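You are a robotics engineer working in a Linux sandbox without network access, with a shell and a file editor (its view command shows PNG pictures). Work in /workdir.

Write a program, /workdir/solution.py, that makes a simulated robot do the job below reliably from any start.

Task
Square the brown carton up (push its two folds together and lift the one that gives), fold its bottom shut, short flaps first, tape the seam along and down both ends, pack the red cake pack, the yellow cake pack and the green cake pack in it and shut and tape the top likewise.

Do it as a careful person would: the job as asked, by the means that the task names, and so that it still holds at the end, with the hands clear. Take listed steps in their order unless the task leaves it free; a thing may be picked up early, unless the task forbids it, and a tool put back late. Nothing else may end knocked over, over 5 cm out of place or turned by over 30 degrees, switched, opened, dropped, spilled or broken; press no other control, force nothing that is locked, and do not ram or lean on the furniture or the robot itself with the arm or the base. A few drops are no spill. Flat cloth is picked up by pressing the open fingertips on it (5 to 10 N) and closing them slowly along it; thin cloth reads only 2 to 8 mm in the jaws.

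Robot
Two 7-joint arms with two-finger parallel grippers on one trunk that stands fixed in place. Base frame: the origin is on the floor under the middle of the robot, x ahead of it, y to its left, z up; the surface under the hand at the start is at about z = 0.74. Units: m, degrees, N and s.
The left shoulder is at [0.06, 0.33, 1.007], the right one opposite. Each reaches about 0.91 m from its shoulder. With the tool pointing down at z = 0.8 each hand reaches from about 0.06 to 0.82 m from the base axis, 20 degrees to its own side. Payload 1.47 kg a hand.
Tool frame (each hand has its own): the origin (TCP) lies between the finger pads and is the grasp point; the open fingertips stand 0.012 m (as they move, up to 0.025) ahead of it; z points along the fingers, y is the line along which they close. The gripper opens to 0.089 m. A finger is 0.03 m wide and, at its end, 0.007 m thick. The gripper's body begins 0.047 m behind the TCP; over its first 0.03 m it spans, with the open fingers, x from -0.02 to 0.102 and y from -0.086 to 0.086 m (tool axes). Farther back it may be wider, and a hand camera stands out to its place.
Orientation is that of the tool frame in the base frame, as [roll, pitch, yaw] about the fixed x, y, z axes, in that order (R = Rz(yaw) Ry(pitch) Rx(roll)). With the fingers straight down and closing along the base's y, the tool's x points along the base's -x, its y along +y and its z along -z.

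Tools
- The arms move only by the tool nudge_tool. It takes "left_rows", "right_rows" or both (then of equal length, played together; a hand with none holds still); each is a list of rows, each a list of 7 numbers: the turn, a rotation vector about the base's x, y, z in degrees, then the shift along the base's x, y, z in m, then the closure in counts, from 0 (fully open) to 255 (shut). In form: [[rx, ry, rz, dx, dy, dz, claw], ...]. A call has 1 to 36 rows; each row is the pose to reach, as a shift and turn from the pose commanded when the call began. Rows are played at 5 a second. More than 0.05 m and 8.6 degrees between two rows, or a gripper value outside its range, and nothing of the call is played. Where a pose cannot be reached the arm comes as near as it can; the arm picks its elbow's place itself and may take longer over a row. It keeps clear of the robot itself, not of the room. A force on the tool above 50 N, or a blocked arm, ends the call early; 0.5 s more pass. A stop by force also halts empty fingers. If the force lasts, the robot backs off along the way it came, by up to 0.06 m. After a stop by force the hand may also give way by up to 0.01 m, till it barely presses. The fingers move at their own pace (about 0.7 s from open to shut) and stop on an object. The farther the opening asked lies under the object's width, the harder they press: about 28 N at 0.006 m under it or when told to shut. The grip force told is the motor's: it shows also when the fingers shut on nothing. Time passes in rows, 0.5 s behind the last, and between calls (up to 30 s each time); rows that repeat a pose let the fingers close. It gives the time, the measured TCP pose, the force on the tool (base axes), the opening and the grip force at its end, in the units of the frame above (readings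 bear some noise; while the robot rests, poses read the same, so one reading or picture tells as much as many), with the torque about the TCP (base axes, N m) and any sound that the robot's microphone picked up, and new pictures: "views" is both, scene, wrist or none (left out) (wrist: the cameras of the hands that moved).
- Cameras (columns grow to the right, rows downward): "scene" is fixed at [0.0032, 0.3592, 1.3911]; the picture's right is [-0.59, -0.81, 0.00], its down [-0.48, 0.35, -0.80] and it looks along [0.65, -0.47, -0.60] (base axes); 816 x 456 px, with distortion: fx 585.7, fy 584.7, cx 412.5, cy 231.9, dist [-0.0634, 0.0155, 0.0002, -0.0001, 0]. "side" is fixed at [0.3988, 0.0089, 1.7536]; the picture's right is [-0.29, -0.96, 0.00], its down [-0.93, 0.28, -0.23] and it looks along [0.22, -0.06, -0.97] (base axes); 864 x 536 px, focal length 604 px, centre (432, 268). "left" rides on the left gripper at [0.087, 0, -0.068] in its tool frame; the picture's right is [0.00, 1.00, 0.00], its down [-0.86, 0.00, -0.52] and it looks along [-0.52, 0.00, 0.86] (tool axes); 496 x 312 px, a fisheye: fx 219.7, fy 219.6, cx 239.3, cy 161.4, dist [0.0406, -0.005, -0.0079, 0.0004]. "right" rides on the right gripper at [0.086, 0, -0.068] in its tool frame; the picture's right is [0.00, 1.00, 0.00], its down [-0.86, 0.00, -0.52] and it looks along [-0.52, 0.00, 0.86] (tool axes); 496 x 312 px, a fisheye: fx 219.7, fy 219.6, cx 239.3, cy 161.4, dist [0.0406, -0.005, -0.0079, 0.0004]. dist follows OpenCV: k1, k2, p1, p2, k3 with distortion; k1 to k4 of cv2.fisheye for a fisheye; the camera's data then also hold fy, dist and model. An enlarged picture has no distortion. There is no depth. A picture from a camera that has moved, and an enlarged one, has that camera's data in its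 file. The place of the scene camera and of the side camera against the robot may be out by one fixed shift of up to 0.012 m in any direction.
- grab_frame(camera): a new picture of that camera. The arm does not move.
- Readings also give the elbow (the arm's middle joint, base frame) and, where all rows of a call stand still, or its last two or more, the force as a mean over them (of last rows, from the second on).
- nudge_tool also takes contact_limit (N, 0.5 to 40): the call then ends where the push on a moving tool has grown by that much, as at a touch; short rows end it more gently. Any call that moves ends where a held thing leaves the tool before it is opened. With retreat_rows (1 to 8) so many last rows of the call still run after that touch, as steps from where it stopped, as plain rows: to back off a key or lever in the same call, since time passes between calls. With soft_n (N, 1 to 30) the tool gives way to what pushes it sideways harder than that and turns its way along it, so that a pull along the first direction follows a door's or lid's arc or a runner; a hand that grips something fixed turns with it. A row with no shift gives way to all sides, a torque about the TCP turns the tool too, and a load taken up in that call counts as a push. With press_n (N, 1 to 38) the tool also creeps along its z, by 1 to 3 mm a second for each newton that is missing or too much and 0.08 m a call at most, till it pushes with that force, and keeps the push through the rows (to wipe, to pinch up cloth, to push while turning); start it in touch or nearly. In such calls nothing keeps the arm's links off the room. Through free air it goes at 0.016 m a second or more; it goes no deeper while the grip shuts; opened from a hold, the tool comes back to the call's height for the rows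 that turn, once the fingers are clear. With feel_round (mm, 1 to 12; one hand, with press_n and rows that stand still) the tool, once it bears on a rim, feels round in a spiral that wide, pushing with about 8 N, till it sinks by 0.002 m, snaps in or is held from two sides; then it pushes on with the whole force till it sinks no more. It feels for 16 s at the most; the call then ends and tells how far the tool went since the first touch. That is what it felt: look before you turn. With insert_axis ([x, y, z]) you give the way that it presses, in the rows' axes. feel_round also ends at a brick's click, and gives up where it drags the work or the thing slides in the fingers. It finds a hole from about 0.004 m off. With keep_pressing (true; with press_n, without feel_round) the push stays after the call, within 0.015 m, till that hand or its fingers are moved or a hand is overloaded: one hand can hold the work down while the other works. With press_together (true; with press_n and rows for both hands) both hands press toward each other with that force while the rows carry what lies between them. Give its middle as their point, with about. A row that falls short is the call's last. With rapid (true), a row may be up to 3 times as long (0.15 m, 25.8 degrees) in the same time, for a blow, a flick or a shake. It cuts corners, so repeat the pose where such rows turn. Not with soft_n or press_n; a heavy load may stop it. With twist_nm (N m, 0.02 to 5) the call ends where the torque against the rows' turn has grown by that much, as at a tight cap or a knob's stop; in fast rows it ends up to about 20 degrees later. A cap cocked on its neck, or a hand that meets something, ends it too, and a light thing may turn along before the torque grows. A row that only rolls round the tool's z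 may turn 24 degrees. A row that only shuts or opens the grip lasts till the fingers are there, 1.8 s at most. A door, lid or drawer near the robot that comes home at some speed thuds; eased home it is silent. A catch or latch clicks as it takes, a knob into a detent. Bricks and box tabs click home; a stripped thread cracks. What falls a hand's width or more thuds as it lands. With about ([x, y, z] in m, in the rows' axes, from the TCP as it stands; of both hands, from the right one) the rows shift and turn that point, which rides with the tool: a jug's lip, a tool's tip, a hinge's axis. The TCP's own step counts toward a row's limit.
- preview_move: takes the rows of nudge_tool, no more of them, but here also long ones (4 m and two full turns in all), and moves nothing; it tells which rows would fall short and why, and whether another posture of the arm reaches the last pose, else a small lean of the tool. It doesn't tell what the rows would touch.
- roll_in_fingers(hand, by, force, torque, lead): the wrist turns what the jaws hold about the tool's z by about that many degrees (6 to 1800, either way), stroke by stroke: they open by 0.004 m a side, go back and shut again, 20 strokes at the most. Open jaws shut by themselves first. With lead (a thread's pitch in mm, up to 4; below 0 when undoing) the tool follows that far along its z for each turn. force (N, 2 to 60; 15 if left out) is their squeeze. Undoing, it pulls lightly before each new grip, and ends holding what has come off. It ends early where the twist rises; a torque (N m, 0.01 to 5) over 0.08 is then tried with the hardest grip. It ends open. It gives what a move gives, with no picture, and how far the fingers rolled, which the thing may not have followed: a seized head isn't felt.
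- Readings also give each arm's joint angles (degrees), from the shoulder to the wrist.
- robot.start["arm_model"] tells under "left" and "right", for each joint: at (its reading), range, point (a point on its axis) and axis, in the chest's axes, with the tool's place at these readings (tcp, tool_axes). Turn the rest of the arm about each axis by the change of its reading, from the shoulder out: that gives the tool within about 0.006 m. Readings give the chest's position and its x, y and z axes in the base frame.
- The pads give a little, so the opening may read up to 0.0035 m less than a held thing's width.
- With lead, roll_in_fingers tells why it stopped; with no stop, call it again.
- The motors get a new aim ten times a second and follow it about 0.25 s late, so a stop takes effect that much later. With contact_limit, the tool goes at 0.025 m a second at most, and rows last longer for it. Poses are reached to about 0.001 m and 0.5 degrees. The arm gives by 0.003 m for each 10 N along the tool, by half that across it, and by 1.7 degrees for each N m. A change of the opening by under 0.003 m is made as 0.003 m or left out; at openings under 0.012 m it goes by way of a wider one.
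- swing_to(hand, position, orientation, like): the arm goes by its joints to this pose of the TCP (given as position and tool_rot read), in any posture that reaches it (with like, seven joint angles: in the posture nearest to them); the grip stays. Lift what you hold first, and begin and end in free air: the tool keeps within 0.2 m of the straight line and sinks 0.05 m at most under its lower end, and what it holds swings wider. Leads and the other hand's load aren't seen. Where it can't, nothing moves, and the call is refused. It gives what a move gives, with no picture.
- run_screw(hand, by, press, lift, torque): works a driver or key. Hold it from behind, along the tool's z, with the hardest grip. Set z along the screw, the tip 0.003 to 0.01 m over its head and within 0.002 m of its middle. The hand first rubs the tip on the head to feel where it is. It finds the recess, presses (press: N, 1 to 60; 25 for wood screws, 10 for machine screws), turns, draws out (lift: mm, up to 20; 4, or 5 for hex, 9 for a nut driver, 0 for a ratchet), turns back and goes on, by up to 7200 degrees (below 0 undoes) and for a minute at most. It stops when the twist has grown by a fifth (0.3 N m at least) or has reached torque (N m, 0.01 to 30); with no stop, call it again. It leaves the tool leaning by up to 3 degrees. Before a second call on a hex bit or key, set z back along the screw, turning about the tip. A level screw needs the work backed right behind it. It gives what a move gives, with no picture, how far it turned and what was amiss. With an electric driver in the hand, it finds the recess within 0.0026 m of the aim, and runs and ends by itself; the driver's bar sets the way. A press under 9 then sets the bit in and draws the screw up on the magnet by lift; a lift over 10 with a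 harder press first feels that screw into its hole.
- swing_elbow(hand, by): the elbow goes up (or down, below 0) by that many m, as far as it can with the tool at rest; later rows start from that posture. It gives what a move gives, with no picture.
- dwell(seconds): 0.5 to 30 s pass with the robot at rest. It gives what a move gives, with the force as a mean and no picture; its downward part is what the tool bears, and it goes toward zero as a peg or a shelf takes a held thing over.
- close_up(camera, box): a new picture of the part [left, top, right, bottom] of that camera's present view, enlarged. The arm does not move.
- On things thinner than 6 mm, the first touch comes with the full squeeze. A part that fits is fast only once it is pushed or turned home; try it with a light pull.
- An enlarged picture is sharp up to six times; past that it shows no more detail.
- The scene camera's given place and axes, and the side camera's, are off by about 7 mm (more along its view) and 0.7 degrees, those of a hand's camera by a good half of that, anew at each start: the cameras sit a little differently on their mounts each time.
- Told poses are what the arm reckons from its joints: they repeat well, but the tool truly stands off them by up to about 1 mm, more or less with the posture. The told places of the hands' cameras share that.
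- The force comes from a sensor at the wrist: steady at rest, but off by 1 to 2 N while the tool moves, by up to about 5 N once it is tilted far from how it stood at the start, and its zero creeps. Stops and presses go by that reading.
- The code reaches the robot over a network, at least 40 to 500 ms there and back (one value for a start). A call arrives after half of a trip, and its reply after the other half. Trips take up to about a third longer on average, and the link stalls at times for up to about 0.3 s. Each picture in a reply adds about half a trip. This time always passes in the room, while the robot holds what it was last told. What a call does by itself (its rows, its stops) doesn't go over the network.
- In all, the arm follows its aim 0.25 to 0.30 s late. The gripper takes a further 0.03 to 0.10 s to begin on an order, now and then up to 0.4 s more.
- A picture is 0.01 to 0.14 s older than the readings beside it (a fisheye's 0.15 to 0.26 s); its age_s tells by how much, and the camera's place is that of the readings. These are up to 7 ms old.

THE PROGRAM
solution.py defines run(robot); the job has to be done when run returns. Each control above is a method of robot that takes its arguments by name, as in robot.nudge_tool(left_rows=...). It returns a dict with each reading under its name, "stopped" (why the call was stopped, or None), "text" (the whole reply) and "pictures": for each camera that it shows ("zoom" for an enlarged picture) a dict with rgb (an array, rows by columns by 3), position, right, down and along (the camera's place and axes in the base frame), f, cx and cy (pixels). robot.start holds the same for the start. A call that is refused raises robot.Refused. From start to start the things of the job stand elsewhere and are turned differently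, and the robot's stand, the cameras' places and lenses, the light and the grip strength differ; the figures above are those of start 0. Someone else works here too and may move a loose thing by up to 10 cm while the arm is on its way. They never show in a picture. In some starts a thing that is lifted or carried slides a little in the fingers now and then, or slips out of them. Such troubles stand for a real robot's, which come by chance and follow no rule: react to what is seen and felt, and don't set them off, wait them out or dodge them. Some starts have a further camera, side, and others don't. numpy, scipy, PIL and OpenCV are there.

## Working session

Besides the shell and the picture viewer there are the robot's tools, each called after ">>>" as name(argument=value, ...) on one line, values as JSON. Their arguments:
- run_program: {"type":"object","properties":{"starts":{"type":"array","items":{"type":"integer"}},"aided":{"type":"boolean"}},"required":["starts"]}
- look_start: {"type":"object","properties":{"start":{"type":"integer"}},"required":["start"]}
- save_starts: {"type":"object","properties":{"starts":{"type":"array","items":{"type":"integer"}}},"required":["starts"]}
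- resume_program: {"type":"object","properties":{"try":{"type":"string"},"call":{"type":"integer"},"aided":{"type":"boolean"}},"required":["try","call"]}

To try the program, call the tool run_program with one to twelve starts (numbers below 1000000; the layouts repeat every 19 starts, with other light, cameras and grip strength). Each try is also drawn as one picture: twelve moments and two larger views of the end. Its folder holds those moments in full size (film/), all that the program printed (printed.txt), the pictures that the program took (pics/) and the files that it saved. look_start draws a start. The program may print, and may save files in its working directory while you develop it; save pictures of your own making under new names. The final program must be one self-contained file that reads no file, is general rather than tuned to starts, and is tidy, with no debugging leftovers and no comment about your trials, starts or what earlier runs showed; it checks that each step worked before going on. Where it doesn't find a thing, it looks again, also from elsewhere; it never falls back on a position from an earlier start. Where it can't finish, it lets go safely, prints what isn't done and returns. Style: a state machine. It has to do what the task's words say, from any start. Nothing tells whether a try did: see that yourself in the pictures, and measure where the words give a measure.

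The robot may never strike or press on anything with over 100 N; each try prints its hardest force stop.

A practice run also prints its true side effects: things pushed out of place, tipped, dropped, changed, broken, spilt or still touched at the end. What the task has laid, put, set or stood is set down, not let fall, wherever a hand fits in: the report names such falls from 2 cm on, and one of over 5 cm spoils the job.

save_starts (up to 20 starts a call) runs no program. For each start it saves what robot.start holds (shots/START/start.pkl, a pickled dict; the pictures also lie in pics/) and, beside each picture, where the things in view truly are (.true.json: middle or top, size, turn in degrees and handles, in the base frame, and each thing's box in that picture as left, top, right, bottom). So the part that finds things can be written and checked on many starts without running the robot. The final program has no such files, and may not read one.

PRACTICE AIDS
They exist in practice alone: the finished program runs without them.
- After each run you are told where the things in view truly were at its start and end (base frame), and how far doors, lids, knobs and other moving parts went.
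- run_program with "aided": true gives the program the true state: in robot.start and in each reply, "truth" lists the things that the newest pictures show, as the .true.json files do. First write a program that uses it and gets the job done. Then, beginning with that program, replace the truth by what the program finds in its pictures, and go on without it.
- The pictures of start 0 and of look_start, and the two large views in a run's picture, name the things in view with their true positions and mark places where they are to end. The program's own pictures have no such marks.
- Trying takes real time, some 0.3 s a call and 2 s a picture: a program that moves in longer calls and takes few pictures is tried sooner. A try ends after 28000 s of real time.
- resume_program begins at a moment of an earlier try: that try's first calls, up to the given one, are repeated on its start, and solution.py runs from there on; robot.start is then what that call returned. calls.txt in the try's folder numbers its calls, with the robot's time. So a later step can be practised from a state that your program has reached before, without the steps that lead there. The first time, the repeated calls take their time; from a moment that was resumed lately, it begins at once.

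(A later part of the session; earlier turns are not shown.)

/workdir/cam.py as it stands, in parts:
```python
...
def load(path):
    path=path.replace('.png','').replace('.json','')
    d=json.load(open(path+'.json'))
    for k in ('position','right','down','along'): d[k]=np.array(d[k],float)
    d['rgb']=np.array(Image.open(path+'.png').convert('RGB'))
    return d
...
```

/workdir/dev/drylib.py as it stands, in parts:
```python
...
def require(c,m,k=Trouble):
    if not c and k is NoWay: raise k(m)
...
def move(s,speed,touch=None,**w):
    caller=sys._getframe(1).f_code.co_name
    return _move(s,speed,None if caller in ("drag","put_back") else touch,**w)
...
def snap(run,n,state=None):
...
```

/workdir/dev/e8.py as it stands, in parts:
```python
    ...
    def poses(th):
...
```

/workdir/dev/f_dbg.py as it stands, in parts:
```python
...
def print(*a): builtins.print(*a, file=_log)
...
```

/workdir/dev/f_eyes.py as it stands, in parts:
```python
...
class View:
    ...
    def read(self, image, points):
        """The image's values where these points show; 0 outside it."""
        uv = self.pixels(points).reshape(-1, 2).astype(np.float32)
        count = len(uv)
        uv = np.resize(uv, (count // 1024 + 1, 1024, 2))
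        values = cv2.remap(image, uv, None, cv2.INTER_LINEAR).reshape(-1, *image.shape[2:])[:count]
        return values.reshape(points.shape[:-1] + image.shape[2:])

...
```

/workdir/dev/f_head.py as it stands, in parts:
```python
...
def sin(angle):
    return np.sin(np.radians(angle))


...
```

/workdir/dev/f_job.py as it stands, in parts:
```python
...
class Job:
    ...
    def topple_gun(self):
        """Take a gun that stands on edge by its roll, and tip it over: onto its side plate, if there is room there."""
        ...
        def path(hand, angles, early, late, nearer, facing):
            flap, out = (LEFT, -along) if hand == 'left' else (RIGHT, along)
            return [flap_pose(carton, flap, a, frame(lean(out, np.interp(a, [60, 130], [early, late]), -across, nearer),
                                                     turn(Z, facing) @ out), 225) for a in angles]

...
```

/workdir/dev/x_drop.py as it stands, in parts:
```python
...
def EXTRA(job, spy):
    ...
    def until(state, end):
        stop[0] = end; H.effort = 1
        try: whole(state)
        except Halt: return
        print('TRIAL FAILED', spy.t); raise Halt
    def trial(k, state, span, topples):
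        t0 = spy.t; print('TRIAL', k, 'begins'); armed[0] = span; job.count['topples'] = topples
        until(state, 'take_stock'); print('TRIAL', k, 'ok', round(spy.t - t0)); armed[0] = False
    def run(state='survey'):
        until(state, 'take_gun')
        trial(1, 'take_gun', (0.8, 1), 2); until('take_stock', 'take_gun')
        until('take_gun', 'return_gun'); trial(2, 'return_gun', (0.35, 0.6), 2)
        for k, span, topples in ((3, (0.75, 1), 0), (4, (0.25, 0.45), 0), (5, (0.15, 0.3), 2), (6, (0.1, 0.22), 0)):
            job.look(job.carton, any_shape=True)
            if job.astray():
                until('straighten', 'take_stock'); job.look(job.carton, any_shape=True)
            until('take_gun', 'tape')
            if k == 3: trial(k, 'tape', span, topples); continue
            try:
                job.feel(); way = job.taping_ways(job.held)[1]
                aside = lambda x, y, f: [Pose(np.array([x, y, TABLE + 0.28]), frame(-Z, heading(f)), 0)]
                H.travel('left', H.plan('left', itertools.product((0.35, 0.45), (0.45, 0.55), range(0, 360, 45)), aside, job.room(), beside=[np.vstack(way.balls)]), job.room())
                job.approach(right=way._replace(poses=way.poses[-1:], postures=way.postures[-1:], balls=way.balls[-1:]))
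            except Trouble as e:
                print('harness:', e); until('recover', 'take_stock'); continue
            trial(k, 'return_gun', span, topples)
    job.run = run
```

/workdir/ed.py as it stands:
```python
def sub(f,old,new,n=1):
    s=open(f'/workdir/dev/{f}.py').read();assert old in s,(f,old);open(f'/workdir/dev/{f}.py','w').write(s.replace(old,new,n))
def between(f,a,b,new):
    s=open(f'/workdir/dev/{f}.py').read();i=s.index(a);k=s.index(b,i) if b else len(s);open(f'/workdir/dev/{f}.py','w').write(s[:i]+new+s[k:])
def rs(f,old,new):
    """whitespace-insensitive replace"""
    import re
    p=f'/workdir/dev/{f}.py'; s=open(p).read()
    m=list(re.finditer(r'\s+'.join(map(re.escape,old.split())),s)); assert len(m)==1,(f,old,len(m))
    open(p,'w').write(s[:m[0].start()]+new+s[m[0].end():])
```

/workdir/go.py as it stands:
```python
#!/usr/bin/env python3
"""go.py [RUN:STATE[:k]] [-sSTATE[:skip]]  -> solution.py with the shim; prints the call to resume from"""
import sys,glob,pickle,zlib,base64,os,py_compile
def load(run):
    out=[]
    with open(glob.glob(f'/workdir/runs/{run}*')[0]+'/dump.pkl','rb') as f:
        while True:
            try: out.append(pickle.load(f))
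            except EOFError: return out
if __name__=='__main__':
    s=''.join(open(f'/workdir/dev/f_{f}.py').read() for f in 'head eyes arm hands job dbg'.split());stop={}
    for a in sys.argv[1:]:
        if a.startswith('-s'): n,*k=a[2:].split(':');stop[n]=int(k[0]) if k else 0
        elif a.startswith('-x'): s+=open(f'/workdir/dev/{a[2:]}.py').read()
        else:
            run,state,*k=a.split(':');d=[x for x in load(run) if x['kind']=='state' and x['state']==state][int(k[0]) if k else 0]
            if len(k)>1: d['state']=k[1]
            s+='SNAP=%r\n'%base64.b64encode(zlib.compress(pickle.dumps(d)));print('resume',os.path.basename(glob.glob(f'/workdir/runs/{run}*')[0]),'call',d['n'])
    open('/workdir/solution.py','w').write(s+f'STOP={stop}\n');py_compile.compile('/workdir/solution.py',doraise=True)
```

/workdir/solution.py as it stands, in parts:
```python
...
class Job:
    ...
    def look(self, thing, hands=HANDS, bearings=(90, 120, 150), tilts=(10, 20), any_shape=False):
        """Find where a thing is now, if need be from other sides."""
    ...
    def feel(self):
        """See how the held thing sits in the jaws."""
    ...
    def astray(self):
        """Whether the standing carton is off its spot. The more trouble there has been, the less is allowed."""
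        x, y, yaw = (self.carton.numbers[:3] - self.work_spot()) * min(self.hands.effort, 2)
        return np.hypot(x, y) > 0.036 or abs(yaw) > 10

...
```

```bash
cd /workdir && python3 - <<'E'
from ed import *
rs('f_job',"""hands.move(0.03, touch=6, **{hand: way.poses[2:3]})
        require(np.linalg.norm(hands.aim[hand].p - way.poses[2].p) < 0.005,""","""touched = hands.move(0.03, touch=6, **{hand: way.poses[2:3]})
        require(not touched or np.linalg.norm(hands.aim[hand].p - way.poses[2].p) < 0.005,""")
E
cat > dev/g18.py <<'E'
"""g18.py RUN.. : plan the topple for every on-edge sighting in these runs"""
exec(open('/workdir/dev/drylib.py').read())
import glob,os,re
for R in [a for a in sys.argv[1:] if a[0]!='-']:
  for d in sorted(glob.glob(f'/workdir/runs/{R}_start*')):
    S=[]
    with open(d+'/dump.pkl','rb') as f:
        while True:
            try: x=pickle.load(f)
            except EOFError: break
            if x['kind']=='state': S.append(x)
    seen=[]
    for a,b in zip(S,S[1:]):
        if a['state']=='find_gun' and b['state'] in('fetch_gun','topple_gun'):
            g=np.array(b['job'][0]['gun'][2]['numbers'])
            if abs(sin(g[4]))<.7 or any(np.abs(g[:2]-s[:2]).max()<.015 for s in seen): continue
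            seen.append(g)
            r,j,state=snap(os.path.basename(d),b['n'],b['state']);t0=time.time()
            _s=j.seize;got=[]
            def seize(hand,thing,way,claw): got.append((hand,way.option,way.margins));_s(hand,thing,way,claw)
            j.seize=seize
            try: nxt=j.topple_gun()
            except Trouble as e: nxt=str(e)
            print(os.path.basename(d),b['n'],g.round(2),nxt,*got,'cpu %.0f'%(time.time()-t0),flush=True)
E
OMP_NUM_THREADS=1 python3 dev/g18.py 069 067
```

```text
069_start228 251 [  0.61  -0.52 115.02 -23.58 266.81   0.03] find_gun ('right', (1, -15, 1), array([0.98, 1.36, 1.5 , 1.38])) cpu 1
069_start230 235 [  0.56  -0.39  71.28 -23.03 269.72   0.02] find_gun ('right', (-1, 45, 1), array([0.92, 1.5 , 0.59, 1.45])) cpu 1
069_start230 453 [  0.63  -0.33  85.97 -21.68 269.25   0.02] find_gun ('right', (1, -30, 1), array([0.98, 1.5 , 1.5 , 1.37])) cpu 1
069_start230 752 [  0.58   0.06 -70.48 -21.52 269.62   0.02] find_gun ('left', (-1, 30, -1), array([0.98, 1.  , 1.01, 1.5 ])) cpu 1
069_start231 535 [  0.57  -0.41 148.3   47.32 272.32   0.07] find_gun ('right', (-1, 0, 1), array([0.24, 1.5 , 1.02, 1.5 ])) cpu 1
069_start232 681 [  0.67  -0.08  72.69 -21.48 270.28   0.02] find_gun ('right', (1, 0, 1), array([-0.16,  0.  ,  0.52,  1.39])) cpu 1
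069_start234 264 [  0.64  -0.45 100.33 -20.5  270.09   0.02] find_gun ('right', (1, -15, 1), array([0.99, 1.5 , 1.5 , 1.37])) cpu 1
069_start237 485 [  0.66  -0.25  70.61  46.35 273.16   0.07] slide_gun cpu 0
069_start241 335 [  0.64  -0.41  85.79 -21.9  272.38   0.02] find_gun ('right', (1, -15, 1), array([0.99, 1.02, 1.5 , 1.36])) cpu 1
069_start242 258 [  0.67  -0.36 108.21 -20.62 266.36   0.02] find_gun ('right', (1, -15, 1), array([0.99, 1.5 , 1.5 , 1.38])) cpu 1
069_start242 1023 [  0.76  -0.42  74.56 -21.18 270.14   0.02] find_gun ('right', (1, -30, 1), array([0.98, 1.5 , 0.27, 1.41])) cpu 1
069_start242 1073 [  0.74  -0.45  61.1  -24.82 255.87   0.03] find_gun ('right', (1, -30, 1), array([0.99, 1.07, 1.5 , 1.37])) cpu 1
069_start244 246 [  0.55  -0.4   38.47 -21.98 279.71   0.02] find_gun ('right', (-1, 30, -1), array([0.99, 1.5 , 1.5 , 1.5 ])) cpu 1
069_start245 230 [  0.65  -0.4  113.61 -21.09 271.12   0.02] find_gun ('right', (1, -15, 1), array([0.99, 1.5 , 1.47, 1.38])) cpu 1
069_start248 217 [  0.6   -0.42  79.79 -21.58 263.7    0.02] find_gun ('right', (1, -30, 1), array([0.99, 1.5 , 1.46, 1.47])) cpu 1
069_start248 244 [  0.48  -0.41  35.01 -21.16 275.59   0.02] find_gun ('right', (-1, 15, -1), array([0.99, 1.5 , 1.5 , 1.5 ])) cpu 1
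069_start248 697 [  0.47   0.16 111.77  -1.58 271.37   0.03] find_gun ('left', (-1, -15, -1), array([0.45, 1.5 , 1.42, 1.5 ])) cpu 1
067_start200 965 [  0.54  -0.6   86.12 -21.42 270.77   0.02] find_gun ('right', (1, -15, 1), array([0.99, 1.5 , 1.5 , 1.5 ])) cpu 1
067_start201 459 [  0.51  -0.18 108.52 -35.77 270.84   0.19] find_gun ('right', (1, -45, 1), array([0.98, 1.5 , 1.5 , 1.48])) cpu 1
067_start202 692 [  0.61  -0.23  55.33 -20.08 266.27   0.02] find_gun ('right', (-1, 30, -1), array([0.98, 1.5 , 1.06, 1.5 ])) cpu 1
067_start204 259 [  0.68  -0.55  93.53 -21.03 271.25   0.02] find_gun ('right', (1, 0, 1), array([0.46, 1.27, 1.  , 1.38])) cpu 1
067_start204 992 [  0.58  -0.51  78.   -20.89 268.22   0.02] find_gun ('right', (1, -30, 1), array([0.98, 1.5 , 1.5 , 1.37])) cpu 1
067_start205 351 [  0.46  -0.64   5.52 -10.36  93.51   0.03] find_gun ('right', (-1, 0, -1), array([1.12, 1.47, 1.5 , 1.5 ])) cpu 1
067_start205 541 [  0.59   0.16 149.6  -32.37 275.17   0.05] find_gun ('left', (1, -15, 1), array([0.6 , 1.5 , 1.39, 1.5 ])) cpu 1
067_start210 555 [  0.67  -0.15  86.26 -21.56 253.6    0.03] slide_gun cpu 1
067_start214 249 [  0.52  -0.47  83.    47.8  269.73   0.07] find_gun ('right', (-1, -45, -1), array([0.35, 1.5 , 0.51, 1.5 ])) cpu 1
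067_start214 678 [  0.62  -0.43  93.71 -21.27 260.67   0.02] find_gun ('right', (1, -30, 1), array([0.98, 1.5 , 1.5 , 1.47])) cpu 1
067_start93 241 [  0.59  -0.37  91.31 -20.61 268.63   0.02] find_gun ('right', (1, -30, 1), array([0.98, 1.5 , 1.47, 1.46])) cpu 1
067_start93 381 [  0.61  -0.35 139.37 -25.3  247.34   0.04] find_gun ('right', (1, -30, 1), array([1. , 1.5, 1.5, 1.5])) cpu 1
```

```bash
cd /workdir && python3 - <<'E'
from ed import *
between('x_drop',"    def trial(k, state, span, topples):","            try:\n                job.feel()",'''    def trial(k, state, span):
        t0 = spy.t; print('TRIAL', k, 'begins'); armed[0] = span
        until(state, 'take_stock'); print('TRIAL', k, 'ok', round(spy.t - t0)); armed[0] = False
    def run(state='survey'):
        until(state, 'take_gun')
        trial(1, 'take_gun', (0.82, 1)); until('take_stock', 'take_gun')
        until('take_gun', 'return_gun'); trial(2, 'return_gun', (0.4, 0.7))
        for k, span in ((3, (0.85, 1)), (4, (0.7, 0.9)), (5, (0.8, 1)), (6, (0.3, 0.5)), (7, (0.2, 0.35))):
            job.look(job.carton, any_shape=True)
            if job.astray():
                until('straighten', 'take_stock'); job.look(job.carton, any_shape=True)
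            until('take_gun', 'tape')
            if k < 6: trial(k, 'tape', span); continue
''')
sub('x_drop',"trial(k, 'return_gun', span, topples)","trial(k, 'return_gun', span)")
E
./go.py -xx_drop && python3 -m py_compile solution.py && echo ok
```

```text
ok
```

>>> run_program(starts=[249,250,251,252,253,254,256,258,260,263,264,265], aided=true)

```text
start 249: the program ran to its end; ended at 2784 s after 1249 calls; force stops 0; side effects: order is still touched; picture: runs/070_start249/film.png
truly, at the start (base frame, m): brown carton middle [0.546, -0.002, 0.742], turned -95.0 degrees; red cake pack middle [0.411, 0.177, 0.759], turned -67.0 degrees; brown carton inside top [0.507, 0.001, 0.823], turned -95.0 degrees; yellow cake pack middle [0.543, 0.265, 0.759], turned -52.0 degrees; green cake pack middle [0.768, 0.278, 0.759], turned -2.0 degrees; brown carton back bottom flap middle [0.447, -0.154, 0.751], turned to 0.0 degrees (shut 90.0, open 0.0); brown carton front bottom flap middle [0.46, 0.005, 0.742], turned to 0.0 degrees (shut 90.0, open 0.0); brown carton left bottom flap middle [0.466, 0.03, 0.748], turned to 0.0 degrees (shut 90.0, open 0.0); brown carton back wall middle [0.533, -0.162, 0.751], turned to 178.0 degrees (shut 90.0, open 0.0); brown carton left wall middle [0.548, 0.023, 0.748], turned to 2.0 degrees (shut 90.0, open 0.0); brown carton back top flap middle [0.619, -0.169, 0.751], turned to 0.0 degrees (shut 90.0, open 0.0); brown carton left top flap middle [0.63, 0.016, 0.748], turned to 0.0 degrees (shut 90.0, open 0.0); brown carton front top flap middle [0.632, -0.01, 0.742], turned to 0.0 degrees (shut 90.0, open 0.0)
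truly, at the end (base frame, m): brown carton middle [0.164, -0.227, 0.754], turned -86.0 degrees; red cake pack middle [0.411, 0.177, 0.759], turned -67.0 degrees; brown carton inside top [0.191, -0.219, 0.84], turned -86.0 degrees; yellow cake pack middle [0.543, 0.265, 0.759], turned -52.0 degrees; green cake pack middle [0.768, 0.278, 0.759], turned -2.0 degrees; brown carton right wall middle [0.228, -0.325, 0.822], turned to 89.8 degrees (shut 90.0, open 0.0); blue tape gun middle [0.638, -0.476, 0.769], turned -6.0 degrees; brown carton right top flap middle [0.288, -0.325, 0.764], turned to 0.5 degrees (shut 90.0, open 0.0); brown carton back wall middle [0.276, -0.21, 0.872], turned to 90.2 degrees (shut 90.0, open 0.0); brown carton right bottom flap middle [0.195, -0.284, 0.847], turned to 89.7 degrees (shut 90.0, open 0.0); brown carton back top flap middle [0.339, -0.21, 0.813], turned to -0.9 degrees (shut 90.0, open 0.0); brown carton back bottom flap middle [0.215, -0.214, 0.874], turned to 89.8 degrees (shut 90.0, open 0.0)
truly, parts that move: brown carton back bottom flap turns from 90 (shut) to 0 (open) degrees: 0 at the start, -1 to 90.3 on the way, 89.8 at the end; brown carton front bottom flap turns from 90 (shut) to 0 (open) degrees: 0 at the start, 0 to 90.3 on the way, 89.8 at the end; brown carton left bottom flap turns from 90 (shut) to 0 (open) degrees: 0 at the start, -0.4 to 123.3 on the way, 89.7 at the end; brown carton back wall turns from 90 (shut) to 0 (open) degrees: 178 at the start, 45 to 178 on the way, 90.2 at the end; brown carton left wall turns from 90 (shut) to 0 (open) degrees: 2 at the start, 2 to 135 on the way, 89.8 at the end; brown carton back top flap turns from 90 (shut) to 0 (open) degrees: 0 at the start, -4.8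 to 2.4 on the way, -0.9 at the end; brown carton left top flap turns from 90 (shut) to 0 (open) degrees: 0 at the start, 0 to 0.2 on the way, 0.2 at the end; brown carton front top flap turns from 90 (shut) to 0 (open) degrees: 0 at the start, -0.2 to 8.9 on the way, 1.1 at the end

start 250: the program ran to its end; ended at 2448 s after 1038 calls; force stops 0; side effects: none; picture: runs/070_start250/film.png
truly, at the start (base frame, m): red cake pack middle [0.702, -0.104, 0.759], turned -126.0 degrees; brown carton inside top [0.439, -0.167, 0.823], turned -103.0 degrees; yellow cake pack middle [0.441, 0.086, 0.759], turned -161.0 degrees; green cake pack middle [0.712, 0.081, 0.759], turned -76.0 degrees; brown carton back bottom flap middle [0.357, -0.311, 0.751], turned to 0.0 degrees (shut 90.0, open 0.0); brown carton back wall middle [0.441, -0.331, 0.751], turned to 178.0 degrees (shut 90.0, open 0.0); brown carton front bottom flap middle [0.394, -0.156, 0.742], turned to 0.0 degrees (shut 90.0, open 0.0); brown carton left bottom flap middle [0.403, -0.132, 0.748], turned to 0.0 degrees (shut 90.0, open 0.0); brown carton left wall middle [0.483, -0.151, 0.748], turned to 2.0 degrees (shut 90.0, open 0.0); brown carton right bottom flap middle [0.355, -0.337, 0.745], turned to -0.0 degrees (shut 90.0, open 0.0); brown carton right wall middle [0.435, -0.356, 0.745], turned to 2.0 degrees (shut 90.0, open 0.0); brown carton back top flap middle [0.525, -0.351, 0.751], turned to 0.0 degrees (shut 90.0, open 0.0); brown carton left top flap middle [0.564, -0.17, 0.748], turned to 0.0 degrees (shut 90.0, open 0.0); brown carton front top flap middle [0.562, -0.196, 0.742], turned to 0.0 degrees (shut 90.0, open 0.0); brown carton right top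 flap middle [0.515, -0.375, 0.745], turned to -0.0 degrees (shut 90.0, open 0.0)
truly, at the end (base frame, m): brown carton middle [0.284, -0.281, 0.866], turned -43.0 degrees; red cake pack middle [0.695, -0.005, 0.759], turned -164.0 degrees; brown carton inside top [0.34, -0.221, 0.906], turned -43.0 degrees; yellow cake pack middle [0.441, 0.087, 0.759], turned -161.0 degrees; green cake pack middle [0.71, 0.105, 0.759], turned -74.0 degrees; brown carton right wall middle [0.42, -0.297, 0.866], turned to 87.9 degrees (shut 90.0, open 0.0); brown carton right bottom flap middle [0.391, -0.268, 0.908], turned to 89.9 degrees (shut 90.0, open 0.0); brown carton front bottom flap middle [0.312, -0.251, 0.912], turned to 90.2 degrees (shut 90.0, open 0.0); brown carton right top flap middle [0.419, -0.296, 0.784], turned to 1.1 degrees (shut 90.0, open 0.0); blue tape gun middle [0.764, -0.596, 0.769], turned -2.0 degrees
truly, parts that move: brown carton back bottom flap turns from 90 (shut) to 0 (open) degrees: 0 at the start, 0 to 90.3 on the way, 90.2 at the end; brown carton back wall turns from 90 (shut) to 0 (open) degrees: 178 at the start, 45 to 178 on the way, 92.1 at the end; brown carton front bottom flap turns from 90 (shut) to 0 (open) degrees: 0 at the start, 0 to 90.3 on the way, 90.2 at the end; brown carton left bottom flap turns from 90 (shut) to 0 (open) degrees: 0 at the start, 0 to 121.3 on the way, 89.9 at the end; brown carton left wall turns from 90 (shut) to 0 (open) degrees: 2 at the start, 2 to 135 on the way, 87.9 at the end; brown carton right bottom flap turns from 90 (shut) to 0 (open) degrees: -0 at the start, -0 to 121.7 on the way, 89.9 at the end; brown carton right wall turns from 90 (shut) to 0 (open) degrees: 2 at the start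, 2 to 135 on the way, 87.9 at the end; brown carton back top flap turns from 90 (shut) to 0 (open) degrees: 0 at the start, -1.4 to 3.4 on the way, -1.4 at the end

start 251: the program ran to its end; ended at 1464 s after 738 calls; force stops 0; side effects: none; picture: runs/070_start251/film.png
truly, at the start (base frame, m): brown carton middle [0.571, -0.102, 0.742], turned -77.0 degrees; red cake pack middle [0.478, 0.113, 0.759], turned 86.0 degrees; brown carton inside top [0.533, -0.111, 0.823], turned -77.0 degrees; yellow cake pack middle [0.572, 0.182, 0.759], turned -105.0 degrees; green cake pack middle [0.756, 0.142, 0.759], turned -121.0 degrees; brown carton left bottom flap middle [0.485, -0.096, 0.748], turned to 0.0 degrees (shut 90.0, open 0.0); brown carton front bottom flap middle [0.487, -0.122, 0.742], turned to 0.0 degrees (shut 90.0, open 0.0); brown carton left wall middle [0.565, -0.078, 0.748], turned to 2.0 degrees (shut 90.0, open 0.0); brown carton back bottom flap middle [0.523, -0.277, 0.751], turned to 0.0 degrees (shut 90.0, open 0.0); brown carton right bottom flap middle [0.533, -0.301, 0.745], turned to -0.0 degrees (shut 90.0, open 0.0); brown carton back wall middle [0.607, -0.258, 0.751], turned to 178.0 degrees (shut 90.0, open 0.0); brown carton left top flap middle [0.646, -0.059, 0.748], turned to 0.0 degrees (shut 90.0, open 0.0); brown carton front top flap middle [0.655, -0.083, 0.742], turned to 0.0 degrees (shut 90.0, open 0.0)
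truly, at the end (base frame, m): brown carton middle [0.445, -0.088, 0.866], turned -71.0 degrees; red cake pack middle [0.477, 0.114, 0.759], turned 86.0 degrees; brown carton inside top [0.522, -0.061, 0.906], turned -71.0 degrees; yellow cake pack middle [0.572, 0.182, 0.759], turned -105.0 degrees; green cake pack middle [0.756, 0.142, 0.759], turned -121.0 degrees; brown carton front bottom flap middle [0.483, -0.075, 0.912], turned to 90.2 degrees (shut 90.0, open 0.0); brown carton back bottom flap middle [0.562, -0.052, 0.912], turned to 90.3 degrees (shut 90.0, open 0.0); brown carton left bottom flap middle [0.5, -0.001, 0.908], turned to 90.0 degrees (shut 90.0, open 0.0); brown carton right bottom flap middle [0.545, -0.125, 0.908], turned to 90.0 degrees (shut 90.0, open 0.0); brown carton left wall middle [0.488, 0.038, 0.866], turned to 88.5 degrees (shut 90.0, open 0.0); brown carton back wall middle [0.601, -0.038, 0.866], turned to 91.5 degrees (shut 90.0, open 0.0); brown carton right wall middle [0.558, -0.164, 0.866], turned to 88.5 degrees (shut 90.0, open 0.0); blue tape gun middle [0.576, -0.387, 0.789], turned 80.0 degrees; brown carton left top flap middle [0.488, 0.037, 0.784], turned to 1.3 degrees (shut 90.0, open 0.0); brown carton front top flap middle [0.445, -0.088, 0.78], turned to 0.3 degrees (shut 90.0, open 0.0); brown carton back top flap middle [0.6, -0.039, 0.78], turned to 1.0 degrees (shut 90.0, open 0.0)
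truly, parts that move: brown carton left bottom flap turns from 90 (shut) to 0 (open) degrees: 0 at the start, 0 to 121.7 on the way, 90 at the end; brown carton front bottom flap turns from 90 (shut) to 0 (open) degrees: 0 at the start, 0 to 90.3 on the way, 90.2 at the end; brown carton left wall turns from 90 (shut) to 0 (open) degrees: 2 at the start, 2 to 135 on the way, 88.5 at the end; brown carton back bottom flap turns from 90 (shut) to 0 (open) degrees: 0 at the start, 0 to 90.3 on the way, 90.3 at the end; brown carton right bottom flap turns from 90 (shut) to 0 (open) degrees: -0 at the start, -0 to 120.5 on the way, 90 at the end; brown carton back wall turns from 90 (shut) to 0 (open) degrees: 178 at the start, 45 to 178 on the way, 91.5 at the end; brown carton left top flap turns from 90 (shut) to 0 (open) degrees: 0 at the start, 0 to 1.4 on the way, 1.3 at the end; brown carton front top flap turns from 90 (shut) to 0 (open) degrees: 0 at the start, -0.3 to 3.7 on the way, 0.3 at the end

start 252: the program ran to its end; ended at 967 s after 517 calls; force stops 0; side effects: order gun on the floor; picture: runs/070_start252/film.png
truly, at the start (base frame, m): brown carton middle [0.473, -0.106, 0.742], turned -49.0 degrees; red cake pack middle [0.358, 0.261, 0.759], turned 76.0 degrees; brown carton inside top [0.443, -0.132, 0.823], turned -49.0 degrees; yellow cake pack middle [0.488, 0.196, 0.759], turned -111.0 degrees; green cake pack middle [0.647, 0.263, 0.759], turned 25.0 degrees; brown carton left bottom flap middle [0.394, -0.141, 0.748], turned to 0.0 degrees (shut 90.0, open 0.0); brown carton left wall middle [0.456, -0.087, 0.748], turned to 2.0 degrees (shut 90.0, open 0.0); brown carton front bottom flap middle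 [0.408, -0.162, 0.742], turned to 0.0 degrees (shut 90.0, open 0.0); brown carton left top flap middle [0.518, -0.032, 0.748], turned to 0.0 degrees (shut 90.0, open 0.0); brown carton back bottom flap middle [0.513, -0.283, 0.751], turned to 0.0 degrees (shut 90.0, open 0.0); brown carton back wall middle [0.578, -0.226, 0.751], turned to 178.0 degrees (shut 90.0, open 0.0); brown carton front top flap middle [0.538, -0.049, 0.742], turned to 0.0 degrees (shut 90.0, open 0.0); brown carton back top flap middle [0.643, -0.169, 0.751], turned to 0.0 degrees (shut 90.0, open 0.0); blue tape gun middle [0.468, -0.513, 0.769], turned 17.0 degrees
truly, at the end (base frame, m): brown carton middle [0.419, -0.151, 0.866], turned -69.0 degrees; red cake pack middle [0.358, 0.261, 0.759], turned 76.0 degrees; brown carton inside top [0.496, -0.122, 0.906], turned -69.0 degrees; yellow cake pack middle [0.488, 0.196, 0.759], turned -111.0 degrees; green cake pack middle [0.647, 0.263, 0.759], turned 25.0 degrees; brown carton left bottom flap middle [0.472, -0.06, 0.91], turned to 87.3 degrees (shut 90.0, open 0.0); brown carton back bottom flap middle [0.542, -0.105, 0.937], turned to 52.6 degrees (shut 90.0, open 0.0); brown carton front bottom flap middle [0.449, -0.139, 0.937], turned to 52.6 degrees (shut 90.0, open 0.0); brown carton left wall middle [0.458, -0.022, 0.866], turned to 89.9 degrees (shut 90.0, open 0.0); brown carton right bottom flap middle [0.519, -0.184, 0.91], turned to 87.3 degrees (shut 90.0, open 0.0); brown carton back wall middle [0.572, -0.093, 0.866], turned to 90.1 degrees (shut 90.0, open 0.0); brown carton right wall middle [0.533, -0.222, 0.866], turned to 89.9 degrees (shut 90.0, open 0.0); brown carton left top flap middle [0.458, -0.022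, 0.784], turned to 0.0 degrees (shut 90.0, open 0.0); brown carton back top flap middle [0.571, -0.094, 0.78], turned to 1.5 degrees (shut 90.0, open 0.0); brown carton front top flap middle [0.42, -0.15, 0.78], turned to 1.4 degrees (shut 90.0, open 0.0); brown carton right top flap middle [0.533, -0.221, 0.784], turned to 1.2 degrees (shut 90.0, open 0.0)
truly, parts that move: brown carton left bottom flap turns from 90 (shut) to 0 (open) degrees: 0 at the start, 0 to 121.9 on the way, 87.3 at the end; brown carton left wall turns from 90 (shut) to 0 (open) degrees: 2 at the start, 2 to 135 on the way, 89.9 at the end; brown carton front bottom flap turns from 90 (shut) to 0 (open) degrees: 0 at the start, 0 to 90.3 on the way, 52.6 at the end; brown carton left top flap turns from 90 (shut) to 0 (open) degrees: 0 at the start, 0 to 0 on the way, 0 at the end; brown carton back bottom flap turns from 90 (shut) to 0 (open) degrees: 0 at the start, 0 to 90.3 on the way, 52.6 at the end; brown carton back wall turns from 90 (shut) to 0 (open) degrees: 178 at the start, 45 to 178 on the way, 90.1 at the end; brown carton front top flap turns from 90 (shut) to 0 (open) degrees: 0 at the start, -0.6 to 2.9 on the way, 1.4 at the end; brown carton back top flap turns from 90 (shut) to 0 (open) degrees: 0 at the start, 0 to 3.4 on the way, 1.5 at the end

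start 253: the program ran to its end; ended at 1359 s after 605 calls; force stops 0; side effects: none; picture: runs/070_start253/film.png
truly, at the start (base frame, m): red cake pack middle [0.495, 0.092, 0.759], turned 39.0 degrees; brown carton inside top [0.562, -0.099, 0.823], turned -108.0 degrees; yellow cake pack middle [0.634, 0.156, 0.759], turned -106.0 degrees; green cake pack middle [0.749, 0.103, 0.759], turned -96.0 degrees; brown carton back bottom flap middle [0.467, -0.236, 0.751], turned to 0.0 degrees (shut 90.0, open 0.0); brown carton right bottom flap middle [0.463, -0.261, 0.745], turned to -0.0 degrees (shut 90.0, open 0.0); brown carton back wall middle [0.549, -0.263, 0.751], turned to 178.0 degrees (shut 90.0, open 0.0); brown carton right wall middle [0.541, -0.287, 0.745], turned to 2.0 degrees (shut 90.0, open 0.0); brown carton front bottom flap middle [0.518, -0.084, 0.742], turned to 0.0 degrees (shut 90.0, open 0.0); brown carton left bottom flap middle [0.529, -0.061, 0.748], turned to 0.0 degrees (shut 90.0, open 0.0); brown carton left wall middle [0.607, -0.087, 0.748], turned to 2.0 degrees (shut 90.0, open 0.0); brown carton back top flap middle [0.631, -0.29, 0.751], turned to 0.0 degrees (shut 90.0, open 0.0); brown carton right top flap middle [0.62, -0.313, 0.745], turned to -0.0 degrees (shut 90.0, open 0.0); brown carton front top flap middle [0.682, -0.138, 0.742], turned to 0.0 degrees (shut 90.0, open 0.0); brown carton left top flap middle [0.686, -0.113, 0.748], turned to 0.0 degrees (shut 90.0, open 0.0)
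truly, at the end (base frame, m): brown carton middle [0.459, -0.341, 0.866], turned -82.0 degrees; red cake pack middle [0.495, 0.091, 0.759], turned 39.0 degrees; brown carton inside top [0.54, -0.33, 0.906], turned -82.0 degrees; yellow cake pack middle [0.634, 0.156, 0.759], turned -106.0 degrees; green cake pack middle [0.749, 0.103, 0.759], turned -96.0 degrees; brown carton left wall middle [0.526, -0.226, 0.866], turned to 88.6 degrees (shut 90.0, open 0.0); blue tape gun middle [0.616, -0.03, 0.769], turned -13.0 degrees; brown carton left bottom flap middle [0.531, -0.266, 0.908], turned to 90.0 degrees (shut 90.0, open 0.0); brown carton left top flap middle [0.526, -0.226, 0.784], turned to 1.2 degrees (shut 90.0, open 0.0); brown carton back bottom flap middle [0.581, -0.328, 0.912], turned to 90.3 degrees (shut 90.0, open 0.0); brown carton front bottom flap middle [0.499, -0.335, 0.912], turned to 90.3 degrees (shut 90.0, open 0.0); brown carton back wall middle [0.622, -0.323, 0.866], turned to 91.4 degrees (shut 90.0, open 0.0); brown carton back top flap middle [0.621, -0.323, 0.78], turned to 1.2 degrees (shut 90.0, open 0.0); brown carton right bottom flap middle [0.55, -0.397, 0.908], turned to 90.0 degrees (shut 90.0, open 0.0); brown carton front top flap middle [0.46, -0.341, 0.78], turned to 0.6 degrees (shut 90.0, open 0.0); brown carton right wall middle [0.555, -0.437, 0.866], turned to 88.6 degrees (shut 90.0, open 0.0)
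truly, parts that move: brown carton back bottom flap turns from 90 (shut) to 0 (open) degrees: 0 at the start, 0 to 90.3 on the way, 90.3 at the end; brown carton right bottom flap turns from 90 (shut) to 0 (open) degrees: -0 at the start, -0 to 120.9 on the way, 90 at the end; brown carton back wall turns from 90 (shut) to 0 (open) degrees: 178 at the start, 45 to 178 on the way, 91.4 at the end; brown carton right wall turns from 90 (shut) to 0 (open) degrees: 2 at the start, 2 to 135 on the way, 88.6 at the end; brown carton front bottom flap turns from 90 (shut) to 0 (open) degrees: 0 at the start, 0 to 90.3 on the way, 90.3 at the end; brown carton left bottom flap turns from 90 (shut) to 0 (open) degrees: 0 at the start, 0 to 124.1 on the way, 90 at the end; brown carton left wall turns from 90 (shut) to 0 (open) degrees: 2 at the start, 2 to 135 on the way, 88.6 at the end; brown carton back top flap turns from 90 (shut) to 0 (open) degrees: 0 at the start, 0 to 3.1 on the way, 1.2 at the end

start 254: the program ran to its end; ended at 988 s after 477 calls; force stops 0; side effects: none; picture: runs/070_start254/film.png
truly, at the start (base frame, m): red cake pack middle [0.493, 0.194, 0.759], turned -112.0 degrees; brown carton inside top [0.572, -0.078, 0.823], turned -104.0 degrees; yellow cake pack middle [0.662, 0.262, 0.759], turned 179.0 degrees; green cake pack middle [0.697, 0.182, 0.759], turned 174.0 degrees; brown carton left bottom flap middle [0.537, -0.043, 0.748], turned to 0.0 degrees (shut 90.0, open 0.0); brown carton front bottom flap middle [0.527, -0.066, 0.742], turned to 0.0 degrees (shut 90.0, open 0.0); brown carton back bottom flap middle [0.487, -0.221, 0.751], turned to 0.0 degrees (shut 90.0, open 0.0); brown carton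 right bottom flap middle [0.485, -0.247, 0.745], turned to -0.0 degrees (shut 90.0, open 0.0); brown carton left wall middle [0.617, -0.063, 0.748], turned to 2.0 degrees (shut 90.0, open 0.0); brown carton back wall middle [0.571, -0.243, 0.751], turned to 178.0 degrees (shut 90.0, open 0.0); brown carton right wall middle [0.565, -0.267, 0.745], turned to 2.0 degrees (shut 90.0, open 0.0); brown carton left top flap middle [0.697, -0.084, 0.748], turned to 0.0 degrees (shut 90.0, open 0.0); brown carton front top flap middle [0.694, -0.109, 0.742], turned to 0.0 degrees (shut 90.0, open 0.0); brown carton back top flap middle [0.655, -0.264, 0.751], turned to 0.0 degrees (shut 90.0, open 0.0); brown carton right top flap middle [0.645, -0.287, 0.745], turned to -0.0 degrees (shut 90.0, open 0.0)
truly, at the end (base frame, m): red cake pack middle [0.493, 0.194, 0.759], turned -112.0 degrees; brown carton inside top [0.296, -0.383, 0.083], turned -151.0 degrees; yellow cake pack middle [0.662, 0.262, 0.759], turned 179.0 degrees; green cake pack middle [0.698, 0.185, 0.759], turned 177.0 degrees
truly, parts that move: brown carton left bottom flap turns from 90 (shut) to 0 (open) degrees: 0 at the start, 0 to 121.1 on the way, 90 at the end; brown carton front bottom flap turns from 90 (shut) to 0 (open) degrees: 0 at the start, 0 to 90.3 on the way, 90.3 at the end; brown carton back bottom flap turns from 90 (shut) to 0 (open) degrees: 0 at the start, 0 to 90.3 on the way, 90.3 at the end; brown carton right bottom flap turns from 90 (shut) to 0 (open) degrees: -0 at the start, -0 to 121.7 on the way, 90 at the end; brown carton left wall turns from 90 (shut) to 0 (open) degrees: 2 at the start, 2 to 135 on the way, 89.1 at the end; brown carton back wall turns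 from 90 (shut) to 0 (open) degrees: 178 at the start, 45 to 178 on the way, 90.9 at the end; brown carton right wall turns from 90 (shut) to 0 (open) degrees: 2 at the start, 2 to 135 on the way, 89.1 at the end; brown carton left top flap turns from 90 (shut) to 0 (open) degrees: 0 at the start, 0 to 0.1 on the way, 0.1 at the end

start 256: the program ran to its end; ended at 3353 s after 1536 calls; force stops 0; side effects: order gun on the floor; picture: runs/070_start256/film.png
truly, at the start (base frame, m): red cake pack middle [0.452, 0.172, 0.759], turned -117.0 degrees; brown carton inside top [0.651, -0.047, 0.823], turned -88.0 degrees; yellow cake pack middle [0.597, 0.147, 0.759], turned 83.0 degrees; green cake pack middle [0.678, 0.295, 0.759], turned 162.0 degrees; brown carton front bottom flap middle [0.604, -0.049, 0.742], turned to 0.0 degrees (shut 90.0, open 0.0); brown carton left bottom flap middle [0.607, -0.024, 0.748], turned to 0.0 degrees (shut 90.0, open 0.0); brown carton back bottom flap middle [0.61, -0.209, 0.751], turned to 0.0 degrees (shut 90.0, open 0.0); brown carton right bottom flap middle [0.615, -0.234, 0.745], turned to -0.0 degrees (shut 90.0, open 0.0); brown carton left wall middle [0.689, -0.021, 0.748], turned to 2.0 degrees (shut 90.0, open 0.0); brown carton back wall middle [0.696, -0.206, 0.751], turned to 178.0 degrees (shut 90.0, open 0.0); brown carton right wall middle [0.697, -0.231, 0.745], turned to 2.0 degrees (shut 90.0, open 0.0); brown carton left top flap middle [0.772, -0.018, 0.748], turned to 0.0 degrees (shut 90.0, open 0.0); brown carton front top flap middle [0.777, -0.043, 0.742], turned to 0.0 degrees (shut 90.0, open 0.0)
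truly, at the end (base frame, m): brown carton middle [0.422, -0.151, 0.866], turned -71.0 degrees; red cake pack middle [0.456, 0.176, 0.759], turned -112.0 degrees; brown carton inside top [0.499, -0.125, 0.906], turned -71.0 degrees; yellow cake pack middle [0.599, 0.148, 0.759], turned 85.0 degrees; green cake pack middle [0.678, 0.295, 0.759], turned 162.0 degrees; brown carton left bottom flap middle [0.477, -0.064, 0.908], turned to 90.0 degrees (shut 90.0, open 0.0); brown carton front bottom flap middle [0.46, -0.138, 0.912], turned to 90.3 degrees (shut 90.0, open 0.0); brown carton back bottom flap middle [0.539, -0.115, 0.912], turned to 90.2 degrees (shut 90.0, open 0.0); brown carton right bottom flap middle [0.522, -0.189, 0.908], turned to 90.0 degrees (shut 90.0, open 0.0); brown carton left wall middle [0.465, -0.025, 0.866], turned to 88.5 degrees (shut 90.0, open 0.0); brown carton back wall middle [0.578, -0.102, 0.866], turned to 91.5 degrees (shut 90.0, open 0.0); brown carton right wall middle [0.534, -0.228, 0.866], turned to 88.5 degrees (shut 90.0, open 0.0); brown carton left top flap middle [0.465, -0.025, 0.784], turned to -0.1 degrees (shut 90.0, open 0.0); brown carton front top flap middle [0.422, -0.151, 0.78], turned to 0.3 degrees (shut 90.0, open 0.0); brown carton back top flap middle [0.577, -0.102, 0.78], turned to 1.3 degrees (shut 90.0, open 0.0); brown carton right top flap middle [0.534, -0.227, 0.784], turned to 0.9 degrees (shut 90.0, open 0.0)
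truly, parts that move: brown carton front bottom flap turns from 90 (shut) to 0 (open) degrees: 0 at the start, 0 to 90.5 on the way, 90.3 at the end; brown carton left bottom flap turns from 90 (shut) to 0 (open) degrees: 0 at the start, 0 to 124.8 on the way, 90 at the end; brown carton back bottom flap turns from 90 (shut) to 0 (open) degrees: 0 at the start, 0 to 90.3 on the way, 90.2 at the end; brown carton right bottom flap turns from 90 (shut) to 0 (open) degrees: -0 at the start, -0.1 to 120.5 on the way, 90 at the end; brown carton left wall turns from 90 (shut) to 0 (open) degrees: 2 at the start, 2 to 135 on the way, 88.5 at the end; brown carton back wall turns from 90 (shut) to 0 (open) degrees: 178 at the start, 45 to 178 on the way, 91.5 at the end; brown carton right wall turns from 90 (shut) to 0 (open) degrees: 2 at the start, 2 to 135 on the way, 88.5 at the end; brown carton left top flap turns from 90 (shut) to 0 (open) degrees: 0 at the start, -0.1 to 0 on the way, -0.1 at the end

start 258: the program ran to its end; ended at 2127 s after 933 calls; force stops 0; side effects: none; picture: runs/070_start258/film.png
truly, at the start (base frame, m): brown carton middle [0.516, -0.253, 0.742], turned -75.0 degrees; red cake pack middle [0.475, 0.22, 0.759], turned -20.0 degrees; brown carton inside top [0.478, -0.263, 0.823], turned -75.0 degrees; yellow cake pack middle [0.634, -0.013, 0.759], turned -73.0 degrees; green cake pack middle [0.425, -0.033, 0.759], turned -165.0 degrees; brown carton left wall middle [0.51, -0.228, 0.748], turned to 2.0 degrees (shut 90.0, open 0.0); brown carton left top flap middle [0.59, -0.208, 0.748], turned to 0.0 degrees (shut 90.0, open 0.0); brown carton front top flap middle [0.6, -0.231, 0.742], turned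 to 0.0 degrees (shut 90.0, open 0.0); brown carton back wall middle [0.556, -0.407, 0.751], turned to 178.0 degrees (shut 90.0, open 0.0); brown carton left bottom flap middle [0.43, -0.249, 0.748], turned to 0.0 degrees (shut 90.0, open 0.0); brown carton back top flap middle [0.64, -0.386, 0.751], turned to 0.0 degrees (shut 90.0, open 0.0); brown carton front bottom flap middle [0.433, -0.274, 0.742], turned to 0.0 degrees (shut 90.0, open 0.0); brown carton right wall middle [0.563, -0.432, 0.745], turned to 2.0 degrees (shut 90.0, open 0.0); brown carton back bottom flap middle [0.473, -0.429, 0.751], turned to 0.0 degrees (shut 90.0, open 0.0); brown carton right top flap middle [0.643, -0.411, 0.745], turned to -0.0 degrees (shut 90.0, open 0.0); brown carton right bottom flap middle [0.483, -0.452, 0.745], turned to -0.0 degrees (shut 90.0, open 0.0)
truly, at the end (base frame, m): brown carton middle [0.417, -0.16, 0.866], turned -73.0 degrees; red cake pack middle [0.475, 0.22, 0.759], turned -20.0 degrees; brown carton inside top [0.495, -0.137, 0.906], turned -73.0 degrees; yellow cake pack middle [0.661, 0.2, 0.759], turned -70.0 degrees; green cake pack middle [0.427, 0.046, 0.759], turned -158.0 degrees; blue tape gun middle [0.723, -0.585, 0.769], turned 15.0 degrees; brown carton right wall middle [0.527, -0.24, 0.866], turned to 88.7 degrees (shut 90.0, open 0.0)
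truly, parts that move: brown carton left wall turns from 90 (shut) to 0 (open) degrees: 2 at the start, 2 to 135 on the way, 88.7 at the end; brown carton left top flap turns from 90 (shut) to 0 (open) degrees: 0 at the start, 0 to 1.1 on the way, 1.1 at the end; brown carton front top flap turns from 90 (shut) to 0 (open) degrees: 0 at the start, -0.7 to 6.2 on the way, 0.4 at the end; brown carton back wall turns from 90 (shut) to 0 (open) degrees: 178 at the start, 45 to 178 on the way, 91.3 at the end; brown carton left bottom flap turns from 90 (shut) to 0 (open) degrees: 0 at the start, 0 to 126.6 on the way, 90 at the end; brown carton back top flap turns from 90 (shut) to 0 (open) degrees: 0 at the start, 0 to 3.5 on the way, 1 at the end; brown carton front bottom flap turns from 90 (shut) to 0 (open) degrees: 0 at the start, 0 to 90.3 on the way, 90.2 at the end; brown carton right wall turns from 90 (shut) to 0 (open) degrees: 2 at the start, 2 to 135 on the way, 88.7 at the end

start 260: the program ran to its end; ended at 2849 s after 1271 calls; force stops 0; side effects: none; picture: runs/070_start260/film.png
truly, at the start (base frame, m): brown carton middle [0.678, -0.198, 0.742], turned -76.0 degrees; red cake pack middle [0.493, 0.042, 0.759], turned 147.0 degrees; brown carton inside top [0.639, -0.207, 0.823], turned -76.0 degrees; yellow cake pack middle [0.661, 0.105, 0.759], turned -113.0 degrees; green cake pack middle [0.806, 0.07, 0.759], turned 41.0 degrees; brown carton left bottom flap middle [0.592, -0.193, 0.748], turned to 0.0 degrees (shut 90.0, open 0.0); brown carton front bottom flap middle [0.594, -0.218, 0.742], turned to 0.0 degrees (shut 90.0, open 0.0); brown carton back bottom flap middle [0.632, -0.374, 0.751], turned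 to 0.0 degrees (shut 90.0, open 0.0); brown carton left wall middle [0.672, -0.173, 0.748], turned to 2.0 degrees (shut 90.0, open 0.0)
truly, at the end (base frame, m): brown carton middle [0.05, -0.707, 0.126], turned 8.0 degrees; red cake pack middle [0.509, 0.131, 0.759], turned 146.0 degrees; brown carton inside top [0.039, -0.626, 0.166], turned 8.0 degrees; yellow cake pack middle [0.661, 0.106, 0.759], turned -113.0 degrees; green cake pack middle [0.813, 0.077, 0.759], turned 44.0 degrees; blue tape gun middle [0.736, -0.593, 0.769], turned -2.0 degrees
truly, parts that move: brown carton left bottom flap turns from 90 (shut) to 0 (open) degrees: 0 at the start, 0 to 117.9 on the way, 89.9 at the end; brown carton front bottom flap turns from 90 (shut) to 0 (open) degrees: 0 at the start, 0 to 90.3 on the way, 90.2 at the end; brown carton back bottom flap turns from 90 (shut) to 0 (open) degrees: 0 at the start, 0 to 90.3 on the way, 90.2 at the end; brown carton left wall turns from 90 (shut) to 0 (open) degrees: 2 at the start, 2 to 135 on the way, 89.8 at the end; brown carton back wall turns from 90 (shut) to 0 (open) degrees: 178 at the start, 45 to 178 on the way, 90.2 at the end; brown carton back top flap turns from 90 (shut) to 0 (open) degrees: 0 at the start, -0.7 to 3.9 on the way, -0.4 at the end; brown carton front top flap turns from 90 (shut) to 0 (open) degrees: 0 at the start, -0.5 to 2.4 on the way, 1.8 at the end; brown carton left top flap turns from 90 (shut) to 0 (open) degrees: 0 at the start, 0 to 0.1 on the way, 0.1 at the end

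start 263: the program ran to its end; ended at 2635 s after 1200 calls; force stops 0; side effects: none; picture: runs/070_start263/film.png
truly, at the start (base frame, m): brown carton middle [0.618, -0.069, 0.742], turned -78.0 degrees; red cake pack middle [0.495, 0.146, 0.759], turned 55.0 degrees; brown carton inside top [0.579, -0.077, 0.823], turned -78.0 degrees; yellow cake pack middle [0.64, 0.224, 0.759], turned -105.0 degrees; green cake pack middle [0.778, 0.148, 0.759], turned 38.0 degrees; brown carton back bottom flap middle [0.567, -0.243, 0.751], turned to 0.0 degrees (shut 90.0, open 0.0); brown carton front bottom flap middle [0.534, -0.087, 0.742], turned to 0.0 degrees (shut 90.0, open 0.0); brown carton left bottom flap middle [0.532, -0.062, 0.748], turned to 0.0 degrees (shut 90.0, open 0.0); brown carton back wall middle [0.652, -0.225, 0.751], turned to 178.0 degrees (shut 90.0, open 0.0); brown carton left wall middle [0.613, -0.044, 0.748], turned to 2.0 degrees (shut 90.0, open 0.0); brown carton back top flap middle [0.736, -0.207, 0.751], turned to 0.0 degrees (shut 90.0, open 0.0); brown carton left top flap middle [0.693, -0.027, 0.748], turned to 0.0 degrees (shut 90.0, open 0.0); brown carton front top flap middle [0.703, -0.051, 0.742], turned to 0.0 degrees (shut 90.0, open 0.0); blue tape gun middle [0.583, -0.483, 0.769], turned -13.0 degrees
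truly, at the end (base frame, m): brown carton middle [0.378, -0.114, 0.866], turned -76.0 degrees; red cake pack middle [0.495, 0.146, 0.759], turned 55.0 degrees; brown carton inside top [0.458, -0.095, 0.906], turned -76.0 degrees; yellow cake pack middle [0.64, 0.224, 0.759], turned -105.0 degrees; green cake pack middle [0.778, 0.148, 0.759], turned 38.0 degrees; blue tape gun middle [0.646, -0.497, 0.769], turned -15.0 degrees; brown carton right wall middle [0.483, -0.2, 0.866], turned to 88.9 degrees (shut 90.0, open 0.0); brown carton right bottom flap middle [0.474, -0.16, 0.908], turned to 89.9 degrees (shut 90.0, open 0.0); brown carton right top flap middle [0.483, -0.199, 0.784], turned to 1.3 degrees (shut 90.0, open 0.0)
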